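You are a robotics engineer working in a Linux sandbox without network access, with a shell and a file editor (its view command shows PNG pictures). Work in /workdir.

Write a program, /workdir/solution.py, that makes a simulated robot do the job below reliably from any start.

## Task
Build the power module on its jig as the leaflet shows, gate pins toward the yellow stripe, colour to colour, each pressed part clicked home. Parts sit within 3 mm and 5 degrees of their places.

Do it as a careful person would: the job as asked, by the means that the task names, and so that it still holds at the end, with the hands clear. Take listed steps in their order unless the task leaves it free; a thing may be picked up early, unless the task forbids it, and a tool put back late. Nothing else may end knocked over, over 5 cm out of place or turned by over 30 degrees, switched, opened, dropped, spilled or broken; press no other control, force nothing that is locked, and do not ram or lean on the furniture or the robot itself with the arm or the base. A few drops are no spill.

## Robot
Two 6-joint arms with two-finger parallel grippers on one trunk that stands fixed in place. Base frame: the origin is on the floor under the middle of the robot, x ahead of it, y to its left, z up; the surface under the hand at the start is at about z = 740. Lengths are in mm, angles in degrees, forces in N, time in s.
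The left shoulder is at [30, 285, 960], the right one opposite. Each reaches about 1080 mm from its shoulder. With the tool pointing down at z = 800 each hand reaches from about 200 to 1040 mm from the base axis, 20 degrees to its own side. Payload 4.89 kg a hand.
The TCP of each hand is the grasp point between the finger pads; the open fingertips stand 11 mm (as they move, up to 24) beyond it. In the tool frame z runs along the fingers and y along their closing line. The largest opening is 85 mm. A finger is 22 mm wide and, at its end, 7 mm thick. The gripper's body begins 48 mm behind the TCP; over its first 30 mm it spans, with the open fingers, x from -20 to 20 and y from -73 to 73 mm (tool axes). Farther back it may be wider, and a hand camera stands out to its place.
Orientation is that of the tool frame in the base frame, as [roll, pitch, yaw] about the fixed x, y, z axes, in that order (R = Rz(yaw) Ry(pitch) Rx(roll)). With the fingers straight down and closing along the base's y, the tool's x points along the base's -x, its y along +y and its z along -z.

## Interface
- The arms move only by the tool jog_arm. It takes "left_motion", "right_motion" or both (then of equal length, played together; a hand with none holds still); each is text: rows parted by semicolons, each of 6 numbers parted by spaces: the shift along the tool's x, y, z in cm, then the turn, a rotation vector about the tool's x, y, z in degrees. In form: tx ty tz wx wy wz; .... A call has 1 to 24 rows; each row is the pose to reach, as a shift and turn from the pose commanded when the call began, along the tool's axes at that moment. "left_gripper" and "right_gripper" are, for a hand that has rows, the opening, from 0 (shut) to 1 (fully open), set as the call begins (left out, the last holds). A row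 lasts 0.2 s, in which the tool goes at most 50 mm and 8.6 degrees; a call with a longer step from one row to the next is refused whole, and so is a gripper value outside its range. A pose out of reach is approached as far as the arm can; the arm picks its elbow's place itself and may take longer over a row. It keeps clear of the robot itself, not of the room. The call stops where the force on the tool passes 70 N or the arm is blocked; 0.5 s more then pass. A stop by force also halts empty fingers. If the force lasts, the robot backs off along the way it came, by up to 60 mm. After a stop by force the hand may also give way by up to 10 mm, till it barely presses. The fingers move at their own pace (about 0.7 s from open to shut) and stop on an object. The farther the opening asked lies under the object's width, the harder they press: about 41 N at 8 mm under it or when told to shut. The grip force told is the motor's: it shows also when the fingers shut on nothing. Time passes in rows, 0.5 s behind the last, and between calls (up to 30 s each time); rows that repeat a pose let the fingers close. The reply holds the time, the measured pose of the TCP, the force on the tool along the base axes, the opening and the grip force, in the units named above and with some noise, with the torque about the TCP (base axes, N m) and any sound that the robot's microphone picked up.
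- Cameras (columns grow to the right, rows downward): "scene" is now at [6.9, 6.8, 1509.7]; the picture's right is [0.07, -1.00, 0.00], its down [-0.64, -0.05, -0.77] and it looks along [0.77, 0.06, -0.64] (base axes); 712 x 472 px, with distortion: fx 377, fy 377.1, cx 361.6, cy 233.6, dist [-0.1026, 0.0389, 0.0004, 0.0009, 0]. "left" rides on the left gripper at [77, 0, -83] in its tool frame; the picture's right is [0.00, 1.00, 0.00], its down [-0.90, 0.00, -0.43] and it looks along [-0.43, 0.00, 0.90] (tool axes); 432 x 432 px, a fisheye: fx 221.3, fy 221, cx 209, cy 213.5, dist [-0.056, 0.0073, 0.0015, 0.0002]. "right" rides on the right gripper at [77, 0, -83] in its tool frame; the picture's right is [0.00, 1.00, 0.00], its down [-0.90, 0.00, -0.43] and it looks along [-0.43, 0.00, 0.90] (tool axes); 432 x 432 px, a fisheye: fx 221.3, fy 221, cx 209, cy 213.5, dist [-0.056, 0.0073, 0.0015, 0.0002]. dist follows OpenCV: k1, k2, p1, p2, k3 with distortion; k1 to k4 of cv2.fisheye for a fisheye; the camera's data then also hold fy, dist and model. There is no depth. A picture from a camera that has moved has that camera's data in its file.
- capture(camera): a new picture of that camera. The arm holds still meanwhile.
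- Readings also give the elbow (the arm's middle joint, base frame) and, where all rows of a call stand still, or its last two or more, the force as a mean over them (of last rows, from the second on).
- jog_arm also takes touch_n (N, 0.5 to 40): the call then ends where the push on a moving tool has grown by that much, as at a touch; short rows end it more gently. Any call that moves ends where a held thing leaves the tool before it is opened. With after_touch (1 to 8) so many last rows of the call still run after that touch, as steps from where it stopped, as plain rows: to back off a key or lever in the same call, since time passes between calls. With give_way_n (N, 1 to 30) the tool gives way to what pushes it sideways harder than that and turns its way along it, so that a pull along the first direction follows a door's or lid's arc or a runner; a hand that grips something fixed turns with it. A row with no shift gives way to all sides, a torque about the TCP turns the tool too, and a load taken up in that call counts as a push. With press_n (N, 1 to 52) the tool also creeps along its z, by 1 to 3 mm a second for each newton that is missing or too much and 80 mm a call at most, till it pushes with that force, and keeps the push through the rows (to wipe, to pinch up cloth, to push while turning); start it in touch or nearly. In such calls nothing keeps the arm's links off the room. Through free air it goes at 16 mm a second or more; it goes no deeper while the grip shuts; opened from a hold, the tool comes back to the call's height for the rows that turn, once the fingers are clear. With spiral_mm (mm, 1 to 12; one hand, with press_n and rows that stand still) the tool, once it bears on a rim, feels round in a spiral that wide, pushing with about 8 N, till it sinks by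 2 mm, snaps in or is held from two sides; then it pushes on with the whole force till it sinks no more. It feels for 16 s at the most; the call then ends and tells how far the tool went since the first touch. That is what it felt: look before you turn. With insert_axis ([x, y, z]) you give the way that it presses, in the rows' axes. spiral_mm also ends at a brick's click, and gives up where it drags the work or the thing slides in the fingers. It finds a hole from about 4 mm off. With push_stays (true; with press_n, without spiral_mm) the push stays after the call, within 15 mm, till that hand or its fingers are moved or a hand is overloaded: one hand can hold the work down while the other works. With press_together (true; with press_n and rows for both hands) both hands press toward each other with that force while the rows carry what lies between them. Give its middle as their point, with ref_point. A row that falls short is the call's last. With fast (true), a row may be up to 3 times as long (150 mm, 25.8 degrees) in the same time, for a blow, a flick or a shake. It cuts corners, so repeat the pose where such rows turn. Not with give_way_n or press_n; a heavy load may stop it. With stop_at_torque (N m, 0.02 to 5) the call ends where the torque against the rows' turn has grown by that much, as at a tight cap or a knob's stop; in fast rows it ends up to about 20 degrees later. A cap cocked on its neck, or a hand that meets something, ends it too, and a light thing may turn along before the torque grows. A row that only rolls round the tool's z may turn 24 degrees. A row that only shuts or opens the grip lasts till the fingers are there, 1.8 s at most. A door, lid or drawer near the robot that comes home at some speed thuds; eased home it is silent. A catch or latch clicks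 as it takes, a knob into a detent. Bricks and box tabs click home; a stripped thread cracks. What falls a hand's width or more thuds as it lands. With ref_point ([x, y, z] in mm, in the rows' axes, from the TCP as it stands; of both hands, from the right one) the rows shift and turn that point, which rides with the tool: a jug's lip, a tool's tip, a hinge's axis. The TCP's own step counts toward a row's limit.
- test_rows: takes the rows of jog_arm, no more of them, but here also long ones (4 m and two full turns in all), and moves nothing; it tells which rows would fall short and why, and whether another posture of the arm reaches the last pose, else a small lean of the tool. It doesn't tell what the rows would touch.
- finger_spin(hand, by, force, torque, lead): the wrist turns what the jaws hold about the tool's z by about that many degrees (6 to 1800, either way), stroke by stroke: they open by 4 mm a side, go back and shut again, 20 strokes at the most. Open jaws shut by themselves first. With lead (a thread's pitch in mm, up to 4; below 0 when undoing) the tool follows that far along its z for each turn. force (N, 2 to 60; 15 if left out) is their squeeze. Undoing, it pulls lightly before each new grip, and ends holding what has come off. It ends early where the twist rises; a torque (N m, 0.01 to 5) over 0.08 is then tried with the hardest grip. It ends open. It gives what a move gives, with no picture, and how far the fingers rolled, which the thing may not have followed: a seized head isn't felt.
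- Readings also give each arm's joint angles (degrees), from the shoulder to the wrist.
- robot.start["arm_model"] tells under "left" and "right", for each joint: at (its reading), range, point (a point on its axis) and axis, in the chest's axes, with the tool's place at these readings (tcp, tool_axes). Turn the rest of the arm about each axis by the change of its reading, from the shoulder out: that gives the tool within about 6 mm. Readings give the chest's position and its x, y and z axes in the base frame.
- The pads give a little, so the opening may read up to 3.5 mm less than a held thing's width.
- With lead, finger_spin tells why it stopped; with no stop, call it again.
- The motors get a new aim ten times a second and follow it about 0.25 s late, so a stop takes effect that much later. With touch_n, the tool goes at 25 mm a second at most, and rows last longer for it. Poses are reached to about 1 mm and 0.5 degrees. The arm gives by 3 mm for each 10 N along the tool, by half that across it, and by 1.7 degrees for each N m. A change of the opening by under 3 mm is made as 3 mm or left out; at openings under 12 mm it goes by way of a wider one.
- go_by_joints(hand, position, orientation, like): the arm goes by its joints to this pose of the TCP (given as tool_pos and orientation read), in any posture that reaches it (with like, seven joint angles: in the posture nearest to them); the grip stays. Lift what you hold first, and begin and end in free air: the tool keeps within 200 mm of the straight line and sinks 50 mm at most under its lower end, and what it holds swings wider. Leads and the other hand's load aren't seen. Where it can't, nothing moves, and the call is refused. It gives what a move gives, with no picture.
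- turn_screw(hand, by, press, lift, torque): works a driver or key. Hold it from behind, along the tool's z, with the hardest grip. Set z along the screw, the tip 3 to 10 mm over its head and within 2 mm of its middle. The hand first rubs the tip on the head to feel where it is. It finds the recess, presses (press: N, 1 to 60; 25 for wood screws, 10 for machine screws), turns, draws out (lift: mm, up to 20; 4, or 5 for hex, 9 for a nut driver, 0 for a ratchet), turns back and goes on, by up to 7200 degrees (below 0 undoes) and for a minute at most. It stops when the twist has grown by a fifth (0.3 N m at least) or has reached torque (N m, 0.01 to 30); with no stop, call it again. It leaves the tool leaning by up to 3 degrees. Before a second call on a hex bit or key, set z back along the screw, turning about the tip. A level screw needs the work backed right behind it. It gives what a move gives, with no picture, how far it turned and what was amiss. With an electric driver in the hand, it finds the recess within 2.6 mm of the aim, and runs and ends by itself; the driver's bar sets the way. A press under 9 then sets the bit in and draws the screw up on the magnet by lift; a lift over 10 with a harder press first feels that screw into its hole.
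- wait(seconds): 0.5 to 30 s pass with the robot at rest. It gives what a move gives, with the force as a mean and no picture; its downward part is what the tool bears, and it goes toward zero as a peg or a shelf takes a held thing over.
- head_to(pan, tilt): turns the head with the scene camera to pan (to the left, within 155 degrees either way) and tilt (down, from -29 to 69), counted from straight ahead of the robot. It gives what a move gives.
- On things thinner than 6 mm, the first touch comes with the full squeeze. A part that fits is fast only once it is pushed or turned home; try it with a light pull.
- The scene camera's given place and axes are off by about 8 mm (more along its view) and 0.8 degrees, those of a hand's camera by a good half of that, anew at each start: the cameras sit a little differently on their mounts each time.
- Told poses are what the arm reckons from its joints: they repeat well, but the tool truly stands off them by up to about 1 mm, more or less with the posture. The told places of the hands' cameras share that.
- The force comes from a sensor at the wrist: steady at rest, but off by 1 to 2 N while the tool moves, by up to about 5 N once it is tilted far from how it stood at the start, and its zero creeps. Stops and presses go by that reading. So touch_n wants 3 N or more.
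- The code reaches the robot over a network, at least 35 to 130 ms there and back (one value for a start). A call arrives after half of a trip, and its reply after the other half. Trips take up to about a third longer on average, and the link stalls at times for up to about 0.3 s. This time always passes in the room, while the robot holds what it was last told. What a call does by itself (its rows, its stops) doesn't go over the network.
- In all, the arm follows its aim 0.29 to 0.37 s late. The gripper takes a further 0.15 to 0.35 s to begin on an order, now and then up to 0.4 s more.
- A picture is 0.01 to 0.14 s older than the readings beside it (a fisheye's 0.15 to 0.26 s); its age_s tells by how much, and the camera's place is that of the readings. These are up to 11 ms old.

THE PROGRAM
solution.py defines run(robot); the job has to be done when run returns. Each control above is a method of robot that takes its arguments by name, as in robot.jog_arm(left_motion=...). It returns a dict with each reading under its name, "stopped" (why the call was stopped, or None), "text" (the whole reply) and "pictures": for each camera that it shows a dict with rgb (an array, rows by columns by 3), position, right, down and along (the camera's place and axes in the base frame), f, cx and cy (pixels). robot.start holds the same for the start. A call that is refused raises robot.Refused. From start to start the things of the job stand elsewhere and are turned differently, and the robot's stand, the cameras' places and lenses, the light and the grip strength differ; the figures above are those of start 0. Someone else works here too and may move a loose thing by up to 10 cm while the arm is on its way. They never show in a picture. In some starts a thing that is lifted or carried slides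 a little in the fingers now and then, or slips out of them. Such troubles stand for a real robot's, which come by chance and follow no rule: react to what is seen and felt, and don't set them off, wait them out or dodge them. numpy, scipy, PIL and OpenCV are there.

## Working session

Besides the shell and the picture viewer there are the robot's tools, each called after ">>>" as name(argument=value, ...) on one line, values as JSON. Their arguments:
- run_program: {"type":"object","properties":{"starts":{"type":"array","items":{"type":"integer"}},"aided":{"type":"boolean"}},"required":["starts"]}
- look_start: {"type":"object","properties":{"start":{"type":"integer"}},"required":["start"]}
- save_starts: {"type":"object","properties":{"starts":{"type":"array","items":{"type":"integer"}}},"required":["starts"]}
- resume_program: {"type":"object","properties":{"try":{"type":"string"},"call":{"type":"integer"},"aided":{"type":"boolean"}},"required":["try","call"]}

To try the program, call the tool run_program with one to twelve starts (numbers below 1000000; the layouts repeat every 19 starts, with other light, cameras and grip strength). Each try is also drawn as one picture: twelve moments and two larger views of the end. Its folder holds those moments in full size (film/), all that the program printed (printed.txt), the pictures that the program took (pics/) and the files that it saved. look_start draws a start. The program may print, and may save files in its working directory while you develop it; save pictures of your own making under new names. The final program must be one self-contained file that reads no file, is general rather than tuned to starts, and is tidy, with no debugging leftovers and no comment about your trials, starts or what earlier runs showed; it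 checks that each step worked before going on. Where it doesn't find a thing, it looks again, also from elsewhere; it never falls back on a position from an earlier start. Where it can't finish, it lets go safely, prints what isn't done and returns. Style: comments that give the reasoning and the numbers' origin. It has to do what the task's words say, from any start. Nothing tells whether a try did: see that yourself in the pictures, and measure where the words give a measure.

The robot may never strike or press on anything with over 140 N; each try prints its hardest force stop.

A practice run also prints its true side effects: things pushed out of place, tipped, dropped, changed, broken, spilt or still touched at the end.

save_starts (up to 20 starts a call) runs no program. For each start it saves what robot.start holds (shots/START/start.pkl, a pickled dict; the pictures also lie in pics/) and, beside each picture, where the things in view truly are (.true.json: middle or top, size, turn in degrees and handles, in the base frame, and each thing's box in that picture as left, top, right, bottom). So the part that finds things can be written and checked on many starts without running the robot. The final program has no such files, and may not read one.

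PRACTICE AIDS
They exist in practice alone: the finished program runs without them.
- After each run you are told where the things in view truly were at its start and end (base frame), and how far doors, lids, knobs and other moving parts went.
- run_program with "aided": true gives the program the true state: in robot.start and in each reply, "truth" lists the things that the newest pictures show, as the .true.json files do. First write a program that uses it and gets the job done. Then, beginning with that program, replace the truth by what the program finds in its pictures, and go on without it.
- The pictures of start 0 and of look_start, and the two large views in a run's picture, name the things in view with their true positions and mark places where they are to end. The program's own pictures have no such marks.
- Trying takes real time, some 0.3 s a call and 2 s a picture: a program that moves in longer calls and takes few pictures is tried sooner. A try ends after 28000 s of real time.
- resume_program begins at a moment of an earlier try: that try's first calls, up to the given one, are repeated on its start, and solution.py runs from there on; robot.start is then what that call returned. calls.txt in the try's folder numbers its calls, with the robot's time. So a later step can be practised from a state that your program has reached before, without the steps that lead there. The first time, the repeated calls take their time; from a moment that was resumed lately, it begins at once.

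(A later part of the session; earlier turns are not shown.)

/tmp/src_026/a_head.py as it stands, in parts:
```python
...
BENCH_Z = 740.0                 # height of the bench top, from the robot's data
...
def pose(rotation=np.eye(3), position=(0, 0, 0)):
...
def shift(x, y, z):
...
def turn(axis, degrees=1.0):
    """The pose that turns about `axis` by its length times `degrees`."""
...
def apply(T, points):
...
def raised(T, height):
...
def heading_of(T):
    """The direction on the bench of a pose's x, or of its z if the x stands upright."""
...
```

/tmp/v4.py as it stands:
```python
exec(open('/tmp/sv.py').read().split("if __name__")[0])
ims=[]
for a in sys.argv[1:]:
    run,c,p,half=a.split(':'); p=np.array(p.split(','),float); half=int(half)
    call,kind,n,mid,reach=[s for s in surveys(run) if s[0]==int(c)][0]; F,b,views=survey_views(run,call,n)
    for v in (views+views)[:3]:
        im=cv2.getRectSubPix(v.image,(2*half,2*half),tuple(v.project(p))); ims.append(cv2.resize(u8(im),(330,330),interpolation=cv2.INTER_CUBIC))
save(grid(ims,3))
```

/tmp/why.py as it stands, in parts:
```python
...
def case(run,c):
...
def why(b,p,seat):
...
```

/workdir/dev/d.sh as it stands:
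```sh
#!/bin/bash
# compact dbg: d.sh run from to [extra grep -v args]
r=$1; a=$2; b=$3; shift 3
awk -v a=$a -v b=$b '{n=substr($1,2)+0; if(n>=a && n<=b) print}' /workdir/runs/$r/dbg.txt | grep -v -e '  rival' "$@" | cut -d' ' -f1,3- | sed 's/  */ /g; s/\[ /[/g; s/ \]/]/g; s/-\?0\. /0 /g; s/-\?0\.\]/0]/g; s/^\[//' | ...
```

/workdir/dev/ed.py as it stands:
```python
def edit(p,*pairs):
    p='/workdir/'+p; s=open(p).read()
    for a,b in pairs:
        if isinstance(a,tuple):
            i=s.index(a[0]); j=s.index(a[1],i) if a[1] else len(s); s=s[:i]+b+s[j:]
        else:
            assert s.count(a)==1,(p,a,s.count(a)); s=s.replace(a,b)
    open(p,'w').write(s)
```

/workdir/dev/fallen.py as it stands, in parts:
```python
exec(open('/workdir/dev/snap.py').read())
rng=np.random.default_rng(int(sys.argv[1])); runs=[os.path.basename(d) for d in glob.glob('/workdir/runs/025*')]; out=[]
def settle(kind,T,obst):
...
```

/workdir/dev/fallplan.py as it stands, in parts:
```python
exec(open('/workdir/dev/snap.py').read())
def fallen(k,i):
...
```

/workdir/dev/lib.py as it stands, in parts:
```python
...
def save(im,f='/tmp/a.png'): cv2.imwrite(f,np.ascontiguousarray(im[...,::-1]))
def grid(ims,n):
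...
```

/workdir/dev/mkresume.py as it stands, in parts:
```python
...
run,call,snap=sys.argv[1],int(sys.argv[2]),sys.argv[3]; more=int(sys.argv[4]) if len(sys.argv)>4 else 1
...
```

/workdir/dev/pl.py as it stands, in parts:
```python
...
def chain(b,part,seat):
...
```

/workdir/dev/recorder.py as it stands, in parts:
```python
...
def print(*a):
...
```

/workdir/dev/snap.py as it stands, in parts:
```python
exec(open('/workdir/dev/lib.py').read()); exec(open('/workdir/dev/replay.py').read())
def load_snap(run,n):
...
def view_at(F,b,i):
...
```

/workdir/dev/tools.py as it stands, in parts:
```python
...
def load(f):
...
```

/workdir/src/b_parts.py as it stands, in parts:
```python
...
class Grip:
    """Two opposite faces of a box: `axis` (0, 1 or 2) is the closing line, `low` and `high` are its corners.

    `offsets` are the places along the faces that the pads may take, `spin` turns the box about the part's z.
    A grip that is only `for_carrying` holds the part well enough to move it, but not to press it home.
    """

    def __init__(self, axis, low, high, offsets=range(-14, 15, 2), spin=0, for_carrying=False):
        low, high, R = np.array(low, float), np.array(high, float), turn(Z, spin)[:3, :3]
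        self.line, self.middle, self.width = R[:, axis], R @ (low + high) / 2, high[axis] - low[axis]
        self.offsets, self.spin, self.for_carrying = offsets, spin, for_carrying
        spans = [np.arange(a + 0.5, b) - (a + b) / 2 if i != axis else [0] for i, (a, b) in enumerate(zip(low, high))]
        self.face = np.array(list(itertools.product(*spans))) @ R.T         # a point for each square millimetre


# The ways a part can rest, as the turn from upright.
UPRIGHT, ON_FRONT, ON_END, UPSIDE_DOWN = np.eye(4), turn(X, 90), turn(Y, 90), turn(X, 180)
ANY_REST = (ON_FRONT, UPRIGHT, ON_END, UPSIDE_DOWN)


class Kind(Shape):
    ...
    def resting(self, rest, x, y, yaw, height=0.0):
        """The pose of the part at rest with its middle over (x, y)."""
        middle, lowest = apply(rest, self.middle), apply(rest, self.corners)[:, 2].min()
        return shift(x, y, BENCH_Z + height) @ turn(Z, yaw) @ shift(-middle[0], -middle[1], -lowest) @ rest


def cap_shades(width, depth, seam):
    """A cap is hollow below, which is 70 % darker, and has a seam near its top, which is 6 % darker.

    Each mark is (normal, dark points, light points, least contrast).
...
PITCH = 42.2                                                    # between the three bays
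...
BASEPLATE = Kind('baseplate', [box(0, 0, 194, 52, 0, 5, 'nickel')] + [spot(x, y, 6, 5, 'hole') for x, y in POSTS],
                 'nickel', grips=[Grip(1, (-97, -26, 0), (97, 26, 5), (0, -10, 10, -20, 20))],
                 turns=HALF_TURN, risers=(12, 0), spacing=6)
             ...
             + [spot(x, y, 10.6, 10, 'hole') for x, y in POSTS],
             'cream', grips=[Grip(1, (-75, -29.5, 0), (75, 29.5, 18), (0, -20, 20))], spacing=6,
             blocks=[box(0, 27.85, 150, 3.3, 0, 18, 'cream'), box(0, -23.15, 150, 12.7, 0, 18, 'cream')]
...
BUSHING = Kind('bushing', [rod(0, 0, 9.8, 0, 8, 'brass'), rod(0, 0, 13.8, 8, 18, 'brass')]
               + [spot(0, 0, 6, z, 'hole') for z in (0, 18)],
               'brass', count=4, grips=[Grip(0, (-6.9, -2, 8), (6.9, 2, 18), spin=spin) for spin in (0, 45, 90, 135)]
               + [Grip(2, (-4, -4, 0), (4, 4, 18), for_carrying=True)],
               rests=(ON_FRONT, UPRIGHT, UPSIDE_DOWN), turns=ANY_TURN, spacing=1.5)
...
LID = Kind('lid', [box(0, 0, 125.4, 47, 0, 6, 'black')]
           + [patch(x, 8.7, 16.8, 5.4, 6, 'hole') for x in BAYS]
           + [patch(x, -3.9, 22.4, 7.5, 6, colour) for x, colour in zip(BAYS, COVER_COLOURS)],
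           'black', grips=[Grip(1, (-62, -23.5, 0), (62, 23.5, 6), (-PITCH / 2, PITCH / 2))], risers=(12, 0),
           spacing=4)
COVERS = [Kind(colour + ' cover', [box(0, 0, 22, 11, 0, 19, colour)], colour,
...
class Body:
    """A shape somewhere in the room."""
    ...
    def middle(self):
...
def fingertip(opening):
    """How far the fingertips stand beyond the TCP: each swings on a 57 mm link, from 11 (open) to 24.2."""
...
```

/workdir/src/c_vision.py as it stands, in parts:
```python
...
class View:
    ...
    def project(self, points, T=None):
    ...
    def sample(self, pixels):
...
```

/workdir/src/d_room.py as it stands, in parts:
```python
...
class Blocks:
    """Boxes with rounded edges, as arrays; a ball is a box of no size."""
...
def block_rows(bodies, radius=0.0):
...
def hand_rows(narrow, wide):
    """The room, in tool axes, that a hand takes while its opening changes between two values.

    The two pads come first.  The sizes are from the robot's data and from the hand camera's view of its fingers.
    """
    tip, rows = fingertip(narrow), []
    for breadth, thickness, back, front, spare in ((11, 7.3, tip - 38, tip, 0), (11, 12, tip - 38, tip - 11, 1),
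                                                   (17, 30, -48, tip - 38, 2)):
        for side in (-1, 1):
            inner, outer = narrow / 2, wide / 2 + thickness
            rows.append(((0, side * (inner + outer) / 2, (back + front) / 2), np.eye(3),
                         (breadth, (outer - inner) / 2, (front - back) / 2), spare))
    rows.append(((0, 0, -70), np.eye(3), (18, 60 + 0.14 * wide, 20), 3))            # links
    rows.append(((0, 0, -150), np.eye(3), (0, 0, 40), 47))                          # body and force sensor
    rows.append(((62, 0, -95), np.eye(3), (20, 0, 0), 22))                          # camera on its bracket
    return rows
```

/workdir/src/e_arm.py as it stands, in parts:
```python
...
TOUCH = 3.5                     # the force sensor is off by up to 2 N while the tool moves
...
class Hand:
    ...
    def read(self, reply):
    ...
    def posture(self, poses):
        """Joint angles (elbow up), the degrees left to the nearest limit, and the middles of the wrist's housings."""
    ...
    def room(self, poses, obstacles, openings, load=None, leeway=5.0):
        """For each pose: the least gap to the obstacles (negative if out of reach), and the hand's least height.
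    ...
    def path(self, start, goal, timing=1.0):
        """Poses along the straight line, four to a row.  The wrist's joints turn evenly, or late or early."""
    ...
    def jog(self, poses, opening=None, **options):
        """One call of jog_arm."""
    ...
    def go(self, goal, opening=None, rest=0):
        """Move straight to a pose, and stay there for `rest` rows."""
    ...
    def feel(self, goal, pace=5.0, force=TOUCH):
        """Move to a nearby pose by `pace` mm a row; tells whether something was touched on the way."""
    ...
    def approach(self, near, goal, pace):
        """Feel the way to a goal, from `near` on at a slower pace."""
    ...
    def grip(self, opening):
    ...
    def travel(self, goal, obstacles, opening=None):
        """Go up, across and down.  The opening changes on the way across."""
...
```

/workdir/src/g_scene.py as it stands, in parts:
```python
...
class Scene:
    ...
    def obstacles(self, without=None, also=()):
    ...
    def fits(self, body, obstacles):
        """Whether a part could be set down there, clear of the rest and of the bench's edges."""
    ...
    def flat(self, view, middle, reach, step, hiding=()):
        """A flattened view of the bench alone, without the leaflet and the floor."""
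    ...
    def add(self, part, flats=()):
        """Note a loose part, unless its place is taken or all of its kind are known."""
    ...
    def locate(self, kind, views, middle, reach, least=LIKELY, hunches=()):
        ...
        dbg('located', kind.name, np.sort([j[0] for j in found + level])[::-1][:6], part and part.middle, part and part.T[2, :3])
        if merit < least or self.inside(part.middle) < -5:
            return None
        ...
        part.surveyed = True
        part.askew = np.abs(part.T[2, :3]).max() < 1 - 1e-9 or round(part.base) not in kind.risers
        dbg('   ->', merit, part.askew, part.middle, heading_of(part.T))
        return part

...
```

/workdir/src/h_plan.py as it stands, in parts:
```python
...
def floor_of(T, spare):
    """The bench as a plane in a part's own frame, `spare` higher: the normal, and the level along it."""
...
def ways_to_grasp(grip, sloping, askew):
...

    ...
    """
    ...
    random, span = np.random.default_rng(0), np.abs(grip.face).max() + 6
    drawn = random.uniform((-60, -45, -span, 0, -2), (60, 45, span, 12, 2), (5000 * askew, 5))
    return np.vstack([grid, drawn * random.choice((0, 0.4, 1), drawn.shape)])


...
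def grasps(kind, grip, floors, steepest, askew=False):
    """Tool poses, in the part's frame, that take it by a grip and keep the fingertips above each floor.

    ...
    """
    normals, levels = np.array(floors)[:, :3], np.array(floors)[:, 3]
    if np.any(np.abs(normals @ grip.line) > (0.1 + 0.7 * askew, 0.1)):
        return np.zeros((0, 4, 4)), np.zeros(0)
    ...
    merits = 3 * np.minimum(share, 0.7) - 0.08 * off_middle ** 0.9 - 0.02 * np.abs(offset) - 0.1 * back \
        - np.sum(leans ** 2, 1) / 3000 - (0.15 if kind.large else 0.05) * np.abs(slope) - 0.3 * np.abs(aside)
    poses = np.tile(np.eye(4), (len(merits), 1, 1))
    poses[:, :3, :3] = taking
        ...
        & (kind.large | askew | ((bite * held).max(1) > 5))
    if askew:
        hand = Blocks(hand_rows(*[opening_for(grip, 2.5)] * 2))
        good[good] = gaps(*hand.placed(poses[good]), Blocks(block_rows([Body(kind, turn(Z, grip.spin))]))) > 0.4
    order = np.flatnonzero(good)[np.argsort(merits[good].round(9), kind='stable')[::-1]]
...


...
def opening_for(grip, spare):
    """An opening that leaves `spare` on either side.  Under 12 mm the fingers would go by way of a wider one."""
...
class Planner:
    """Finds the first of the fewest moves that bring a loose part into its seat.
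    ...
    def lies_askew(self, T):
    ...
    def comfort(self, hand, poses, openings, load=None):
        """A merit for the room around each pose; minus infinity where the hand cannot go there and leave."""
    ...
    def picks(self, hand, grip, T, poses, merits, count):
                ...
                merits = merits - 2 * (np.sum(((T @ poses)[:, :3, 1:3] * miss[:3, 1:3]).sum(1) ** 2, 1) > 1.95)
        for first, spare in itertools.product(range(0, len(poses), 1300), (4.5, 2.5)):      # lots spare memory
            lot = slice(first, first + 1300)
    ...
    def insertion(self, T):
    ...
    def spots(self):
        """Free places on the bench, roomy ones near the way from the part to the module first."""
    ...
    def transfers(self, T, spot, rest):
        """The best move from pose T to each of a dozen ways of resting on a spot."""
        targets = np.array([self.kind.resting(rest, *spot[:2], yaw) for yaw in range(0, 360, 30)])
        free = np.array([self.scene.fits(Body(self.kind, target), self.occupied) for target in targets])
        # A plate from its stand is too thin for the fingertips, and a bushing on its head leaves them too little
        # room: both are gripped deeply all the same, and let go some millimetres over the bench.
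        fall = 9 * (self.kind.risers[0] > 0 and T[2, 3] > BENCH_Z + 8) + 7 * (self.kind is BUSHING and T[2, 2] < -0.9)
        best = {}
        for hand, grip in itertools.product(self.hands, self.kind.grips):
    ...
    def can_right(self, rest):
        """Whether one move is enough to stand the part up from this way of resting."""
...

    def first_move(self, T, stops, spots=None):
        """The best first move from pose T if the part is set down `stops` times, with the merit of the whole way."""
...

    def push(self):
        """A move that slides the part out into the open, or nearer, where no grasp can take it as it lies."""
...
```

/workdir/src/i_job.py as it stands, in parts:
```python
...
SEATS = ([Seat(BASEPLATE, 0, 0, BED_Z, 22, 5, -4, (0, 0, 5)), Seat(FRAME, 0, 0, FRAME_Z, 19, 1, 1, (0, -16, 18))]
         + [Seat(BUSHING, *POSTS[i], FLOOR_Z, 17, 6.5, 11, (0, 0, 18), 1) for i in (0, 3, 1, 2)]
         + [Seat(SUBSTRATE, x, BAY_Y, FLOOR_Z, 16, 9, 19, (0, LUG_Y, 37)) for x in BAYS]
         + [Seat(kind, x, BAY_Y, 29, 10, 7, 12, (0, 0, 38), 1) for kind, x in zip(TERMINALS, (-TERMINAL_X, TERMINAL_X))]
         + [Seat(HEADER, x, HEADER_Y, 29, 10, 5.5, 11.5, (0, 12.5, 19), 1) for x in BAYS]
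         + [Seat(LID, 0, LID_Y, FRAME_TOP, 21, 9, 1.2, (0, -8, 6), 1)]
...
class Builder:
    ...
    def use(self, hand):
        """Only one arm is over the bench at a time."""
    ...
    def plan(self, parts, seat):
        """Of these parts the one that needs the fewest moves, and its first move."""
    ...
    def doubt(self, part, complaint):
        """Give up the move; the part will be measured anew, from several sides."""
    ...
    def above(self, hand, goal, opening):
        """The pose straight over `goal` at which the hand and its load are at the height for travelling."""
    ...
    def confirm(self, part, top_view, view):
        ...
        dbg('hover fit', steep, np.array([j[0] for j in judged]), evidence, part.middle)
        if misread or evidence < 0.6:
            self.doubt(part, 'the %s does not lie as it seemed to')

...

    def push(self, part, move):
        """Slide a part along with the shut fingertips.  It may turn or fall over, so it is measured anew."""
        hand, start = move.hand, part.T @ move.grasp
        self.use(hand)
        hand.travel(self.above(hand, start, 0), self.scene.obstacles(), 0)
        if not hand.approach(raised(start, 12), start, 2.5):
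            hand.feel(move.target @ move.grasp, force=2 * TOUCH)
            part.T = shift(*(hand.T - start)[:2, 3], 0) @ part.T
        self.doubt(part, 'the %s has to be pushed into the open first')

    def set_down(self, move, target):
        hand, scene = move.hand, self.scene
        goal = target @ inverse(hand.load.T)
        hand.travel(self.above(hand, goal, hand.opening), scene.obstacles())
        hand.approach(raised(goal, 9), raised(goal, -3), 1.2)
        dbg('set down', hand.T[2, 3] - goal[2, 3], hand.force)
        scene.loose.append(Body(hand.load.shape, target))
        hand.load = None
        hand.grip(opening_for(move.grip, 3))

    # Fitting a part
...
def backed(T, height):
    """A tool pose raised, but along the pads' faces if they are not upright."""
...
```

```bash
cd /workdir && python3 - <<'E'
exec(open('dev/ed.py').read())
edit('src/h_plan.py',(("        # A plate from its stand is too thin","        best = {}"),
'''        # A plate is too thin for the fingertips, and a bushing on its head leaves them too little room: where
        # they can be gripped deeply they are, and are let go some millimetres over the bench.
        fall = 7 * (self.kind is BUSHING and T[2, 2] < -0.9)
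        if self.kind.plate:
            fall = 20 if self.lies_askew(T) else 9 * (T[2, 3] > BENCH_Z + 8)
'''))
edit('src/i_job.py',(("    def push(self, part, move):","    def set_down"),
'''    def push(self, part, move):
        """Slide a part along with the shut fingertips.  It may turn or fall over, so it is measured anew."""
        hand, start, step = move.hand, part.T @ move.grasp, (move.target - part.T)[:3, 3]
        self.use(hand)
        hand.travel(self.above(hand, start, 0), self.scene.obstacles(), 0)
        self.scene.misses.append(start)
        if hand.approach(raised(start, 12), start, 1.5):        # they bear on it, and drag it by friction
            hand.jog([shift(*share * step) @ hand.aim for share in np.linspace(-0.3, 1, 16).clip(0)], press_n=4)
        else:
            hand.feel(shift(*step) @ start, force=2 * TOUCH)
        part.T = shift(*(hand.T - start)[:2, 3], 0) @ part.T
        self.doubt(part, 'the %s has to be pushed into the open first')

'''),
("        if misread or evidence < 0.6:\n","        # A dark part that shines reaches 0.7.  The baseplate reaches 1.9, but 1.2 with one end off its stand.\n        if misread or evidence < (1.4 if kind is BASEPLATE else 0.6):\n"))
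E
cat > /tmp/cs.py <<'E'
exec(open('/tmp/why.py').read().rsplit("if __name__",1)[0]); exec(open('/tmp/pl.py').read().split("if __name__")[0].split('\n',1)[1])
for a in sys.argv[1:]: print(a); chain(*case(*a.split(':')))
E
python3 /tmp/cs.py 026_start47:530 026_start48:1017 026_start44:97 026_start45:333 | cut -c1-170; python3 /tmp/sv.py 026_start49:100 026_start46:650,668,674 | cut -c1-200
```

```text
026_start47:530
plan push left [892.05 -49.52 749.  ] [20.5  35.51  0.  ] 15.0
   -> 1.0s [-0.01 -0.29  0.96] tool [ 845. -120.  767.] [ 0.26  0.03 -0.97]
plan push left [912.55 -14.01 749.  ] [ 9.19 -9.19  0.  ] 15.0
   -> 0.4s [-0.01 -0.29  0.96] tool [876.  25. 777.] [ 0.12 -0.23 -0.97]
plan push right [921.74 -23.21 749.  ] [-9.19  9.19  0.  ] 15.0
   -> 0.7s [-0.01 -0.29  0.96] tool [951. -61. 767.] [ 0.24  0.11 -0.97]
plan push left [912.55 -14.01 749.  ] [ 9.19 -9.19  0.  ] 15.0
   -> 0.4s [-0.01 -0.29  0.96] tool [876.  25. 777.] [ 0.12 -0.23 -0.97]
plan push right [921.74 -23.21 749.  ] [-9.19  9.19  0.  ] 15.0
   -> 0.6s [-0.01 -0.29  0.96] tool [951. -61. 767.] [ 0.24  0.11 -0.97]
026_start48:1017
plan shorting bar stops 3 left w 12.0 lean 18.04 18.04 to [ 760.  -154.   745.5] merit 2.05 192
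   -> 4.7s [0. 1. 0.] tool [864.  30. 817.] [-0.01 -0.31 -0.95]
plan shorting bar stops 2 left w 12.0 lean 45.0 45.0 to [ 760.  -166.   794.5] merit 3.53 74
   -> 0.8s [-1.  0.  0.] tool [ 740. -160.  766.] [ 0.71 -0.   -0.71]
plan shorting bar stops 1 left w 11.0 lean 45.0 45.0 to [ 760. -160.  740.] merit 3.0 19
   -> 0.2s [0. 0. 1.] tool [ 760. -140.  815.] [-0.   -0.71 -0.71]
plan shorting bar stops 0 left w 11.0 lean 0.0 0.0 to [847.8  50.1 788. ] merit 2.08 2
   -> 0.0s [0. 0. 1.] tool [ 760. -160.  767.] [ 0.  0. -1.]
026_start44:97
plan baseplate stops 1 left w 52.0 lean 1.28 38.42 to [940. 608. 740.] merit -3.92 17
   -> 2.3s [0. 0. 1.] tool [828. 104. 781.] [ 0.01  0.02 -1.  ]
plan baseplate stops 0 left w 52.0 lean 0.0 0.0 to [819.61 100.18 758.  ] merit 2.23 2
   -> 0.0s [0. 0. 1.] tool [940. 608. 761.] [ 0.  0. -1.]
026_start45:333
plan push left [814.86   3.61 769.9 ] [11.59  3.11  0.  ] 0.0
   -> 11.9s [0. 1. 0.] tool [819.   5. 799.] [ 0. -0. -1.]
plan push left [826.45   6.72 769.9 ] [-6.93  4.    0.  ] 0.0
   -> 6.5s [0. 1. 0.] tool [826.   7. 799.] [-0. -0. -1.]
plan push left [819.52  10.72 769.9 ] [ 7.73 -2.07  0.  ] 0.0
   -> 6.6s [0. 1. 0.] tool [823.  10. 799.] [ 0.  0. -1.]
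plan push left [827.25   8.64 769.9 ] [-7.73 -2.07  0.  ] 0.0
   -> 7.4s [0. 1. 0.] tool [827.   9. 799.] [ 0. -0. -1.]
plan push left [819.52   6.57 769.9 ] [7.73 2.07 0.  ] 0.0
   -> 7.2s [0. 1. 0.] tool [820.   7. 799.] [ 0. -0. -1.]
start49 100 [ 1.2   0.35  0.34 -0.12] ('frame [820.58   0.29 769.99] yaw -89.5 up [0. 0. 1.]', True) 7s
start46 650 [ 0.72  0.7   0.   -0.31] None 7s
start46 668 [0.95 0.94 0.94 0.84] ('header [820.84  32.4  763.  ] yaw 160.5 up [0. 0. 1.]', True) 12s
start46 674 [0.76 0.76 0.76 0.5 ] ('header [820.7   32.55 763.  ] yaw 161.1 up [0. 0. 1.]', True) 8s
```

```bash
cd /workdir && cat > /tmp/fing.py <<'E'
exec(open('/tmp/sv.py').read().split("if __name__")[0])
F,b=load_snap('026_start45',0); caps=[i for i,l in enumerate(F.log) if l[0]=='capture']; ims=[]
for i in (caps[12],caps[17]):
    v=view_at(F,b,i); tip=fingertip(v.opening); h=v.opening/2
    # rectify on the plane x=+11 (finger's side facing the camera)
    y,z=np.meshgrid(np.arange(-45,45,.15),np.arange(tip+6,tip-50,-.15)); P=apply(v.tool,np.stack([11+0*y,y,z],-1)); im=u8(np.sqrt(np.clip(v.sample(v.project(P)),0,9))*1.6)
    px=lambda yy,zz:(int((yy+45)/.15),int((tip+6-zz)/.15))
    for s in(-1,1):
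        cv2.polylines(im,[np.array([px(s*(h+a),tip-c) for a,c in((0,38),(0,0),(7.3,0),(7.3,11),(12,11),(12,38),(30,38))])],False,(0,255,0),1)
    ims.append(im)
save(grid(ims,2))
E
python3 /tmp/fing.py
```

```text
(no output)
```

View /tmp/a.png

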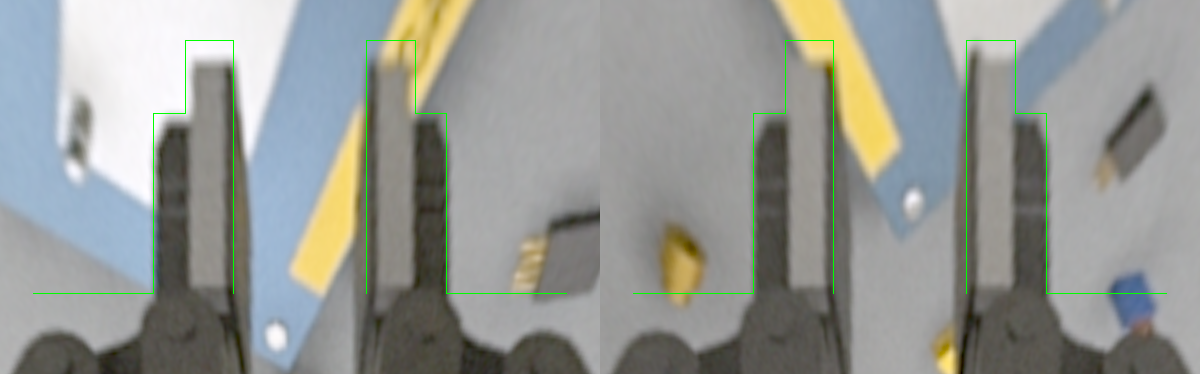

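```bash
cd /workdir && python3 - <<'E'
exec(open('dev/ed.py').read())
edit('src/d_room.py',("(11, 12, tip - 38, tip - 11, 1)","(11, 12, tip - 38, tip - 12, 0)"))
E
cat > /tmp/t47.py <<'E'
exec(open('/tmp/why.py').read().rsplit("if __name__",1)[0])
b,p,seat=case('026_start47',530); P=Planner(b.scene,b.hands,p,seat); g=LID.grips[0]
poses,m=grasps(LID,g,(floor_of(p.T,.7),(0,0,1,1.2-20)),(61,61),True); W=p.T@poses
lean=np.degrees(np.arccos(-W[:,2,2])); print(len(W),np.percentile(lean,[0,10,50]))
for h in b.hands:
    gap=h.room(W,P.obstacles,(47,52),leeway=-90)[0]; lee=h.posture(W)[1]; i=np.argsort(-lee)[:4]; print(h.side,(lee>5).sum(),gap[lee>5].max(initial=-9),lee[i],gap[i],lean[i])
    ok=np.flatnonzero(lee>5)
    for name,bs in (('easel',[b.scene.easel]),('jig',b.scene.module[:1]),('module',b.scene.module[1:]),('loose',b.scene.loose[:-1])): print('  ',name,(h.room(W[ok],Blocks(block_rows(bs)),(47,52))[0]>1).sum())
E
python3 /tmp/t47.py
```

```text
540 [0.02 0.78 6.91]
left 0 -9.0 [-9. -9. -9. -9.] [5.09 5.09 5.21 5.21] [14.08 14.08 14.2  14.2 ]
   easel 0
   jig 0
   module 0
   loose 0
right 162 2.5109184004686913 [40.63 40.63 32.4  32.4 ] [-0.68 -0.68 -0.2  -0.2 ] [26.83 26.83 16.42 16.42]
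   easel 162
   jig 24
   module 60
   loose 162
```

```bash
cd /workdir && cat >> /tmp/t47.py <<'E'
h=b.hands[1]; c=P.comfort(h,W,(47,52)); print(np.isfinite(c).sum()); gap=h.room(W,P.obstacles,(47,52))[0]; i=np.flatnonzero(gap>1); print(gap[i],h.posture(W[i])[1],h.posture(raised(W[i],55))[1],lean[i]); print(h.posture(W[i[:2]])[0])
print(len(P.transfers(p.T,P.spots[0],UPRIGHT)))
i=np.flatnonzero(lean<3); print(np.sort(h.room(W[i],P.obstacles,(47,52),leeway=-90)[0])[-8:],np.sort(h.posture(W[i])[1])[-5:])
E
python3 /tmp/t47.py | tail -n +12
```

```text
24
[1.64 1.64 1.08 1.08 1.35 1.35 1.15 1.15 2.23 2.23 1.99 1.99 1.3  1.3  2.51 2.51 1.35 1.35 1.63 1.63 1.54 1.54 1.68 1.68] [20.94 20.94 20.95 20.95  9.33  9.33 23.79 23.79 30.93 30.93 25.21 25.21 12.77 12.77 30.13 30.13 15.11 15.11 25.82 25.82 22.46 22.46 28.6  28.6 ] [17.94 17.94 18.02 18.02  3.24  3.24 21.17 21.17 28.83 28.83 22.66 22.66  8.11  8.11 27.9  27.9  10.81 10.81 23.21 23.21 19.45 19.45 26.32 26.32] [1.78 1.78 2.24 2.24 6.61 6.61 0.34 0.34 5.97 5.97 0.4  0.4  6.07 6.07 6.69 6.69 6.64 6.64 1.99 1.99 3.69 3.69 0.02 0.02]
[[ 12.99  72.16  29.94 100.43  89.37 -69.76]
 [ 12.99  72.16  29.94 100.43  89.37 110.24]]
12
[1.63 1.63 1.64 1.64 1.68 1.68 1.99 1.99] [25.82 27.22 27.22 28.6  28.6 ]
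```

```bash
cd /workdir && python3 - <<'E'
exec(open('dev/ed.py').read())
edit('src/h_plan.py',("(0.15 if kind.large else 0.05)","(0.05 if askew else 0.15)"))
E
cat > dev/planreg.py <<'E'
import sys
exec(open('/workdir/dev/snap.py').read().replace("open('/workdir/dev/lib.py').read()","open('/workdir/dev/lib.py').read().replace('/workdir/src',sys.argv[1])"))
for run in sorted(os.path.basename(d) for d in glob.glob('/workdir/runs/025*')):
    for n in range(19):
        F,b=load_snap(run,n); parts=[x for x in b.scene.loose if x.shape is SEATS[n].kind]
        if not parts: continue
        try: p,m=b.plan(parts,SEATS[n]); G=p.T@m.grasp; print(run[9:],n,m.hand.side,m.grip and m.grip.width,m.final,G[:3,3].round(0)+0,G[:3,2].round(1)+0,m.target[:3,3].round(-1)+0,'%.1f'%m.merit,flush=True)
        except Setback: print(run,n,'NONE')
E
export OMP_NUM_THREADS=1 OPENBLAS_NUM_THREADS=1; python3 dev/planreg.py /tmp/src_026 > /tmp/pr_old.txt & python3 dev/planreg.py /workdir/src > /tmp/pr_new.txt; wait; wc -l /tmp/pr_*.txt; diff <(sed 's/ [-0-9.]*$//' /tmp/pr_old.txt) <(sed 's/ [-0-9.]*$//' /tmp/pr_new.txt) | grep '^[<>]' | sed 's/  */ /g' | head -40;  python3 /tmp/cs.py 026_start47:530 026_start44:97 026_start45:333 | cut -c1-170
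```

```text
  209 /tmp/pr_new.txt
  209 /tmp/pr_old.txt
  418 total
< 23 3 right 13.8 False [895. 7. 767.] [ 0.2 -0.1 -1. ] [710. -20. 750.]
> 23 3 right 13.8 False [894. 8. 767.] [ 0.2 -0.1 -1. ] [710. -20. 750.]
< 23 12 left 26.0 False [740. -92. 765.] [ 0. 0. -1.] [690. -90. 740.]
> 23 12 left 26.0 False [742. -92. 765.] [ 0. 0. -1.] [690. -90. 740.]
< 26 15 right 19.0 False [895. -64. 767.] [ 0.1 -0.1 -1. ] [710. 20. 750.]
> 26 15 right 19.0 False [893. -63. 767.] [ 0.1 -0.1 -1. ] [700. 10. 750.]
< 29 5 left 18.0 False [790. 99. 767.] [ 0.1 0.1 -1. ] [760. 80. 750.]
> 29 5 left 18.0 False [792. 101. 765.] [ 0. 0. -1.] [760. 80. 750.]
< 29 10 right 18.0 True [ 880. -164. 776.] [ 0. 0. -1.] [880. -20. 770.]
> 29 10 right 8.0 True [ 886. -164. 780.] [ 0. 0. -1.] [880. -20. 770.]
< 30 5 right 13.8 False [737. -57. 767.] [ 0.1 0.1 -1. ] [700. -20. 750.]
> 30 5 right 13.8 False [736. -59. 767.] [ 0.1 0.1 -1. ] [700. -20. 750.]
< 32 5 left 13.8 False [905. 49. 767.] [ 0.1 -0.1 -1. ] [690. -60. 750.]
> 32 5 left 13.8 False [903. 51. 767.] [ 0.1 -0.1 -1. ] [690. -60. 750.]
< 32 9 left 18.0 True [ 710. -166. 776.] [ 0. 0. -1.] [820. 120. 770.]
> 32 9 left 18.0 True [ 708. -163. 776.] [ 0. 0. -1.] [820. 120. 770.]
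< 32 13 right 18.0 False [ 861. -101. 765.] [ 0. 0. -1.] [ 770. -140. 740.]
> 32 13 right 18.0 False [860. -99. 765.] [ 0. 0. -1.] [ 770. -140. 740.]
< 33 5 right 13.8 False [736. 147. 767.] [ 0.1 -0.1 -1. ] [710. 100. 750.]
> 33 5 right 13.8 False [738. 145. 766.] [ 0. 0. -1.] [710. 100. 750.]
< 35 12 left 18.0 False [932. -7. 765.] [ 0.8 0.2 -0.6] [700. 100. 740.]
< 35 13 right 18.0 False [ 891. -253. 765.] [ 0. 0. -1.] [770. -30. 740.]
> 35 12 left 18.0 False [933. -7. 766.] [ 0.7 0.2 -0.7] [700. 100. 740.]
> 35 13 right 18.0 False [ 891. -253. 765.] [ 0. 0. -1.] [780. -50. 740.]
< 37 5 right 18.0 False [945. -60. 767.] [ 0.3 0. -1. ] [760. -30. 750.]
> 37 5 right 18.0 False [943. -60. 767.] [ 0.3 0. -1. ] [760. -30. 750.]
< 37 10 right 8.0 True [817. -81. 780.] [ 0. 0. -1.] [870. -20. 770.]
> 37 10 right 8.0 True [830. -77. 780.] [ 0. 0. -1.] [870. -20. 770.]
026_start47:530
plan lid stops 1 right w 47.0 lean 5.97 16.8 to [ 712. -244.  740.] merit -3.26 17
   -> 0.2s [0. 0. 1.] tool [885. -96. 764.] [ 0.    0.1  -0.99]
plan lid stops 0 right w 47.0 lean 0.0 0.0 to [826.35  50.19 779.  ] merit -0.19 2
   -> 0.0s [0. 0. 1.] tool [ 723. -226.  763.] [ 0.  0. -1.]
026_start44:97
plan baseplate stops 1 left w 52.0 lean 1.28 38.42 to [940. 608. 740.] merit -0.06 17
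   -> 2.4s [0. 0. 1.] tool [828. 104. 781.] [ 0.01  0.02 -1.  ]
plan baseplate stops 0 left w 52.0 lean 0.0 0.0 to [819.61 100.18 758.  ] merit 2.24 2
   -> 0.0s [0. 0. 1.] tool [940. 608. 761.] [ 0.  0. -1.]
026_start45:333
plan push left [814.86   3.61 769.9 ] [11.59  3.11  0.  ] 0.0
   -> 12.4s [0. 1. 0.] tool [819.   5. 799.] [ 0. -0. -1.]
plan bushing stops 2 right w 18.0 lean 0.0 0.0 to [704.5   -8.21 746.9 ] merit 2.73 168
   -> 0.7s [0. 1. 0.] tool [826.  15. 792.] [ 0.  0. -1.]
plan bushing stops 1 right w 13.8 lean 45.0 45.0 to [700.   -16.   740.05] merit 3.08 24
   -> 0.3s [0. 0. 1.] tool [691. -31. 766.] [ 0.35  0.61 -0.71]
plan bushing stops 0 right w 13.8 lean 0.0 0.0 to [836.   -38.03 763.  ] merit 2.14 2
   -> 0.1s [0. 0. 1.] tool [701. -14. 775.] [ 0.  0. -1.]
```

```bash
cd /workdir && cat > /tmp/spots.py <<'E'
exec(open('/workdir/dev/snap.py').read())
seen=set()
for run in sorted((os.path.basename(d) for d in glob.glob('/workdir/runs/02[456]*')),reverse=True):
    lay=int(run[9:])%19
    if lay in seen or not os.path.exists('/workdir/runs/%s/snap1.pkl'%run): continue
    seen.add(lay); out=[]
    for n in (0,1):
        F,b=load_snap(run,n); p=[x for x in b.scene.loose if x.shape is SEATS[n].kind][0]; p.T=b.scene.module[0].T@shift(10,3,40); p.askew=True
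        try: m=b.plan([p],SEATS[n])[1]; out.append((bool(m.grip),m.target[:2,3].round().tolist()))
        except Setback: out.append(None)
    print(lay,out)
E
python3 /tmp/spots.py; python3 dev/mkresume.py 026_start44 83 L91 1
```

```text
12 [(True, [712.0, 620.0]), (True, [748.0, 620.0])]
11 [(True, [700.0, 464.0]), (True, [700.0, 428.0])]
10 [(True, [760.0, 596.0]), (True, [760.0, 608.0])]
9 [(True, [676.0, -268.0]), (True, [664.0, -268.0])]
8 [(True, [940.0, 620.0]), (True, [784.0, 356.0])]
7 [(True, [760.0, 620.0]), (True, [772.0, 344.0])]
5 [(True, [748.0, -460.0]), (True, [760.0, -472.0])]
4 [(True, [916.0, 356.0]), (True, [892.0, 512.0])]
2 [(True, [760.0, 596.0]), (True, [760.0, 596.0])]
3 [(True, [760.0, -424.0]), (True, [760.0, -436.0])]
1 [(True, [760.0, 548.0]), (True, [700.0, 236.0])]
18 [(True, [748.0, 596.0]), (True, [760.0, 572.0])]
16 [(True, [928.0, 620.0]), (True, [904.0, 608.0])]
14 [(True, [712.0, 572.0]), (True, [712.0, 500.0])]
13 [(True, [700.0, 584.0]), (True, [760.0, 536.0])]
0 [(True, [664.0, 140.0]), (True, [664.0, 140.0])]
17 [(True, [712.0, -448.0]), (True, [760.0, 308.0])]
15 [(True, [772.0, 548.0]), (True, [796.0, 260.0])]
6 [(True, [760.0, -472.0]), (True, [760.0, -484.0])]
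2181 solution.py
```

>>> resume_program(try="026_start44", call=83)

```text
start 44: the program ran to its end; ended at 1918 s after 871 calls; force stops 0; side effects: none; picture: runs/027_start44/film.png
truly, at the start (base frame, mm): module baseplate middle [901.0, 368.0, 754.0], turned -107.0 degrees; case frame middle [800.0, 390.0, 749.0], turned -90.0 degrees; die substrate middle [773.0, 554.0, 758.0], turned 138.0 degrees; die substrate middle [929.0, 127.0, 758.0], turned -76.0 degrees; die substrate middle [651.0, 354.0, 758.0], turned 13.0 degrees; corner bushing middle [743.0, 39.0, 747.0], turned 13.0 degrees; corner bushing middle [680.0, -178.0, 747.0], turned -24.0 degrees; corner bushing middle [738.0, 300.0, 747.0], turned 148.0 degrees; corner bushing middle [678.0, -7.0, 747.0], turned -113.0 degrees; gate pin header middle [726.0, 189.0, 743.0], turned -88.0 degrees; gate pin header middle [738.0, -253.0, 743.0], turned 150.0 degrees; gate pin header middle [694.0, -101.0, 743.0], turned 146.0 degrees; red supply terminal middle [789.0, -114.0, 759.0], turned -114.0 degrees; blue supply terminal middle [779.0, -59.0, 759.0], turned -62.0 degrees; module lid middle [909.0, -65.0, 755.0], turned -95.0 degrees; orange lug cover middle [844.0, -89.0, 745.0], turned -71.0 degrees
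truly, at the end (base frame, mm): module baseplate middle [829.0, 104.0, 784.0], turned 91.0 degrees; case frame middle [800.0, 390.0, 749.0], turned -90.0 degrees; die substrate middle [773.0, 554.0, 758.0], turned 138.0 degrees; die substrate middle [929.0, 127.0, 758.0], turned -76.0 degrees; die substrate middle [651.0, 354.0, 758.0], turned 13.0 degrees; corner bushing middle [743.0, 39.0, 747.0], turned 13.0 degrees; corner bushing middle [680.0, -178.0, 747.0], turned -24.0 degrees; corner bushing middle [738.0, 300.0, 747.0], turned 148.0 degrees; corner bushing middle [678.0, -7.0, 747.0], turned -113.0 degrees; gate pin header middle [726.0, 189.0, 743.0], turned -88.0 degrees; gate pin header middle [738.0, -253.0, 743.0], turned 150.0 degrees; gate pin header middle [694.0, -101.0, 743.0], turned 146.0 degrees; red supply terminal middle [789.0, -114.0, 759.0], turned -114.0 degrees; blue supply terminal middle [779.0, -59.0, 759.0], turned -62.0 degrees; module lid middle [909.0, -65.0, 755.0], turned -95.0 degrees; orange lug cover middle [844.0, -89.0, 745.0], turned -71.0 degrees
the fingers did not get hold of the baseplate as they should
no way was found to take the baseplate
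no way was found to take the baseplate
no way was found to take the baseplate
no way was found to take the baseplate
no way was found to take the baseplate
no way was found to take the baseplate
no way was found to take the baseplate
no way was found to take the baseplate
no way was found to take the baseplate
no way was found to take the baseplate
no way was found to take the baseplate
no way was found to take the baseplate
no way was found to take the baseplate
no way was found to take the baseplate
no way was found to take the baseplate
dead end the baseplate could not be fitted
```

```bash
cd /workdir && dev/d.sh 027_start44 0 36 -e found -e '  dropped' -e stray | head -24; a=$(grep 'at grasp' runs/027_start44/dbg.txt | head -1 | cut -d' ' -f1 | tr -d '['); python3 /tmp/lg.py 027_start44 $a $((a+3)) | cut -c1-250; c=$(grep survey runs/027_start44/dbg.txt | sed -n 3p | cut -d' ' -f1 | tr -d '['); python3 /tmp/v4.py 027_start44:$c:829,104,780:140
```

```text
0 missing ['baseplate']
0 ===== 0 baseplate
9 survey 1 3 [820.2 98.8 825.6] 110
9 located baseplate [0.91 0.91 0.91 0.91 0.91 0.91] [828.18 104.57 775.08] [0 0.64 0.76]
9 -> 0.91 True [828.18 104.57 775.08] -89.86
15 survey 1 3 [828.18 104.57 775.08] 30
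15 located baseplate [0.82 0.82 0.82 0.82 0.82 0.82] [827.97 104.81 775.17] [0 0.64 0.77]
15 -> 0.82 True [827.97 104.81 775.17] -89.87
15 plan baseplate stops 1 left w 52.0 lean 1.51 38.43 to [940 608. 740] merit -0.18 17
19 at grasp [0.1 -0.27 -0.15] [0.03 0 0.04]
20 opening 5.0 52.0
22 PRINT the fingers did not get hold of the baseplate as they should
29 survey 1 3 [827.97 104.81 775.17] 45
29 located baseplate [0.3 0 -0.17 -0.49 -0.62 -0.74] [539.57 -172.71 742.5] [0 0 1.]
19 jog {'touch_n': 3.5, 'left_motion': '6 rows, last -0.02 -0.01 1.18 -0.01 0.00 -0.01'} 224.2 [827.8, 104.8, 780.9] [178.9, -1.0, 91.0] F [0.0, -0.2, -0.2] 60.7 0.0 []
20 jog {'left_motion': '1 rows, last 0.00 0.00 0.00 0.00 0.00 0.00', 'left_gripper': 0.0} 225.9 [827.8, 104.4, 782.9] [178.8, -1.0, 91.3] F [-0.7, 0.1, 4.1] 5.0 34.6 []
21 jog {'left_motion': '1 rows, last 0.00 0.00 0.00 0.00 0.00 0.00', 'left_gripper': np.float64(0.7176470588235294)} 227.8 [827.7, 104.4, 782.8] [178.8, -1.0, 91.3] F [0.0, 0.2, -0.1] 60.7 0.0 []
22 jog {'left_motion': '1 rows, last 0.03 0.00 -1.50 -0.00 0.00 0.00'} 228.7 [828.0, 104.5, 796.1] [178.8, -1.0, 91.3] F [0.0, -0.2, -0.3] 60.7 0.1 []
```

View /tmp/a.png

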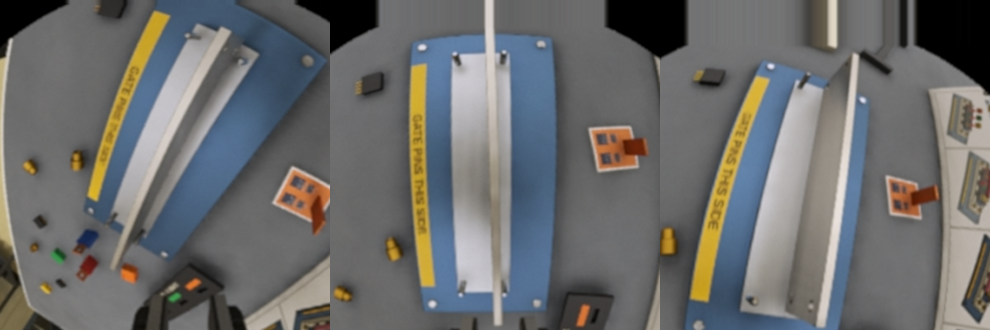

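```bash
cd /workdir && python3 - <<'E'
exec(open('dev/ed.py').read())
edit('src/b_parts.py',
("""    A grip that is only `for_carrying` holds the part well enough to move it, but not to press it home.
""","""    A grip that is only `for_carrying` holds the part well enough to move it, but not to press it home.
    `spares` are the gaps that the open pads may leave on either side, the better one first.
"""),
("spin=0, for_carrying=False):","spin=0, for_carrying=False, spares=(4.5, 2.5)):"),
("self.offsets, self.spin, self.for_carrying = offsets, spin, for_carrying","self.offsets, self.spin, self.for_carrying, self.spares = offsets, spin, for_carrying, spares"),
("""# The ways a part can rest, as the turn from upright.
""",'''def face_grip(length, width, height):
    """The flat faces of a plate that leans on something.  The fingers come wide open, and squeeze it upright."""
    return Grip(2, (-length / 2, -width / 2, 0), (length / 2, width / 2, height), (0,), for_carrying=True, spares=(22,))


# The ways a part can rest, as the turn from upright.
'''),
("ANY_REST = (ON_FRONT, UPRIGHT, ON_END, UPSIDE_DOWN)\n","ANY_REST = (ON_FRONT, UPRIGHT, ON_END, UPSIDE_DOWN)\nTIPPED = [turn(X, 55), turn(X, -55)]        # the flattest that a plate can be set down by its faces\n"),
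("""turn(Z, yaw) @ shift(-middle[0], -middle[1], -lowest) @ rest
""",'''turn(Z, yaw) @ shift(-middle[0], -middle[1], -lowest) @ rest

    def settled(self, T):
        """The pose that the part comes to when it is let go on the bench: a tipped plate lies down flat."""
        return self.resting(UPRIGHT, *(apply(T, self.middle) - 13 * T[:3, 2])[:2], heading_of(T)) if self.plate else T
'''),
("grips=[Grip(1, (-97, -26, 0), (97, 26, 5), (0, -10, 10, -20, 20))],","grips=[Grip(1, (-97, -26, 0), (97, 26, 5), (0, -10, 10, -20, 20)), face_grip(40, 52, 5)],"),
("grips=[Grip(1, (-75, -29.5, 0), (75, 29.5, 18), (0, -20, 20))], spacing=6,","grips=[Grip(1, (-75, -29.5, 0), (75, 29.5, 18), (0, -20, 20)), face_grip(40, 59, 18)], spacing=6,"),
("""           'black', grips=[Grip(1, (-62, -23.5, 0), (62, 23.5, 6), (-PITCH / 2, PITCH / 2))], risers=(12, 0),
           spacing=4)""","""           'black', grips=[Grip(1, (-62, -23.5, 0), (62, 23.5, 6), (-PITCH / 2, PITCH / 2)), face_grip(80, 47, 6)],
           risers=(12, 0), spacing=4)"""))
edit('src/h_plan.py',
("random.uniform((-60, -45, -span, 0, -2), (60, 45, span, 12, 2), (5000 * askew, 5))","random.uniform((-60, -55, -span, 0, -2), (60, 55, span, 12, 2), (6000 * askew, 5))"),
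("(0.1 + 0.7 * askew, 0.1)):","((0.85, 0.6) if askew else 0.1)):"),
("""    if askew:
        hand = Blocks(hand_rows(*[opening_for(grip, 2.5)] * 2))
""","""    if askew:       # pads that meet a part by two corners turn it the wrong way, unless friction holds it: 20 degrees
        good &= np.abs(slope) < 20 + np.degrees(np.arctan(held.sum(1) / 22 / grip.width))
        hand = Blocks(hand_rows(*[opening_for(grip, grip.spares[-1])] * 2))
"""),
("range(0, len(poses), 1300), (4.5, 2.5)):      # lots","range(0, len(poses), 1300), grip.spares):     # lots"),
("self.scene.fits(Body(self.kind, target), self.occupied) for target in targets])","self.scene.fits(Body(self.kind, self.kind.settled(end)), self.occupied) for end in targets])"),
("        if self.kind.plate:\n            fall","        if self.kind.plate and rest is UPRIGHT:\n            fall"),
(("    def first_move(self","    def push(self)"),
'''    def next_rests(self, T, stops):
        """The ways in which the part may be set down next, if it is to be upright after that many `stops`."""
        if stops == 1:
            return [UPRIGHT] + TIPPED * (self.kind.plate and self.lies_askew(T))
        lying = pose(turn(Z, -heading_of(T))[:3, :3] @ T[:3, :3])
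        if self.can_right(lying) and not self.lies_askew(T):
            return [lying]
        return [rest for rest in self.kind.rests if self.can_right(rest) or (stops > 2 and self.lies_askew(T))]

    def first_move(self, T, stops, spots=None):
        """The best first move from pose T if the part is set down `stops` times, with the merit of the whole way."""
        key = (T.tobytes(), stops)
        if key not in self.known and len(self.known) < 1500:       # a hopeless search must come to an end
            self.known[key] = self.insertion(T) if stops == 0 else None
            for spot, rest in itertools.product(spots or self.spots, self.next_rests(T, stops)) if stops else []:
                moves = []
                for move in self.transfers(T, spot, rest):
                    after = self.first_move(self.kind.settled(move.target), stops - 1, [spot] + self.spots[:4])
                    if after:
                        move.merit += after.merit - 0.3 * (after.hand is not move.hand)
                        moves.append(move)
                if moves:
                    self.known[key] = max(moves, key=lambda move: move.merit)
                    break
        return self.known.get(key)

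'''),
("        if self.kind.plate and rest is UPRIGHT:","        if self.kind.plate and rest[2, 2] > 0.9:"))
edit('src/i_job.py',("""        scene.loose.append(Body(hand.load.shape, target))
        hand.load = None
        hand.grip(opening_for(move.grip, 3))
""","""        scene.loose.append(Body(hand.load.shape, hand.load.shape.settled(target)))
        hand.load = None
        hand.grip(opening_for(move.grip, 3))
        if abs(hand.T[2, 1]) > 0.3:         # one finger is under the part
            hand.go(backed(hand.aim, 55))
"""))
E
sed -i 's/part.askew = np.abs(part.T\[2, :3\]).max() < 1 - 1e-9 or round(part.base) not in kind.risers/part.askew = bool(np.abs(part.T[2, :3]).max() < 1 - 1e-9) or round(part.base) not in kind.risers/' src/g_scene.py
python3 /tmp/cs.py 026_start47:530 026_start44:97 | cut -c1-170; python3 dev/mkresume.py 026_start44 83 L91 1
```

```text
026_start47:530
plan lid stops 1 right w 47.0 lean 2.33 14.28 to [ 712. -244.  740.] merit -5.44 19
   -> 0.3s [0. 0. 1.] tool [ 883. -112.  764.] [-0.04  0.01 -1.  ]
plan lid stops 0 right w 47.0 lean 0.0 0.0 to [826.35  50.19 779.  ] merit -0.19 2
   -> 0.0s [0. 0. 1.] tool [ 723. -226.  763.] [ 0.  0. -1.]
026_start44:97
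plan baseplate stops 1 right w 5.0 lean 8.57 17.28 to [ 761.77 -473.02  761.3 ] merit 1.74 23
   -> 3.9s [0.   0.82 0.57] tool [828. 103. 785.] [-0.01  0.15 -0.99]
plan push right [ 760.   -472.    762.73] [-34.65 -34.65   0.  ] 0.0
   -> 0.2s [0.   0.82 0.57] tool [ 845. -387.  765.] [-0. -0. -1.]
plan push right [ 725.35 -506.65  762.73] [-34.65 -34.65   0.  ] 0.0
   -> 0.2s [0.   0.82 0.57] tool [ 810. -422.  765.] [-0. -0. -1.]
plan push right [ 690.7  -541.3   762.73] [12.68 47.33  0.  ] 0.0
   -> 0.2s [0.   0.82 0.57] tool [ 660. -657.  765.] [ 0.  0. -1.]
plan push right [ 703.39 -493.97  762.73] [-45.96 -45.96   0.  ] 0.0
   -> 0.2s [0.   0.82 0.57] tool [ 788. -409.  765.] [-0. -0. -1.]
2201 solution.py
```

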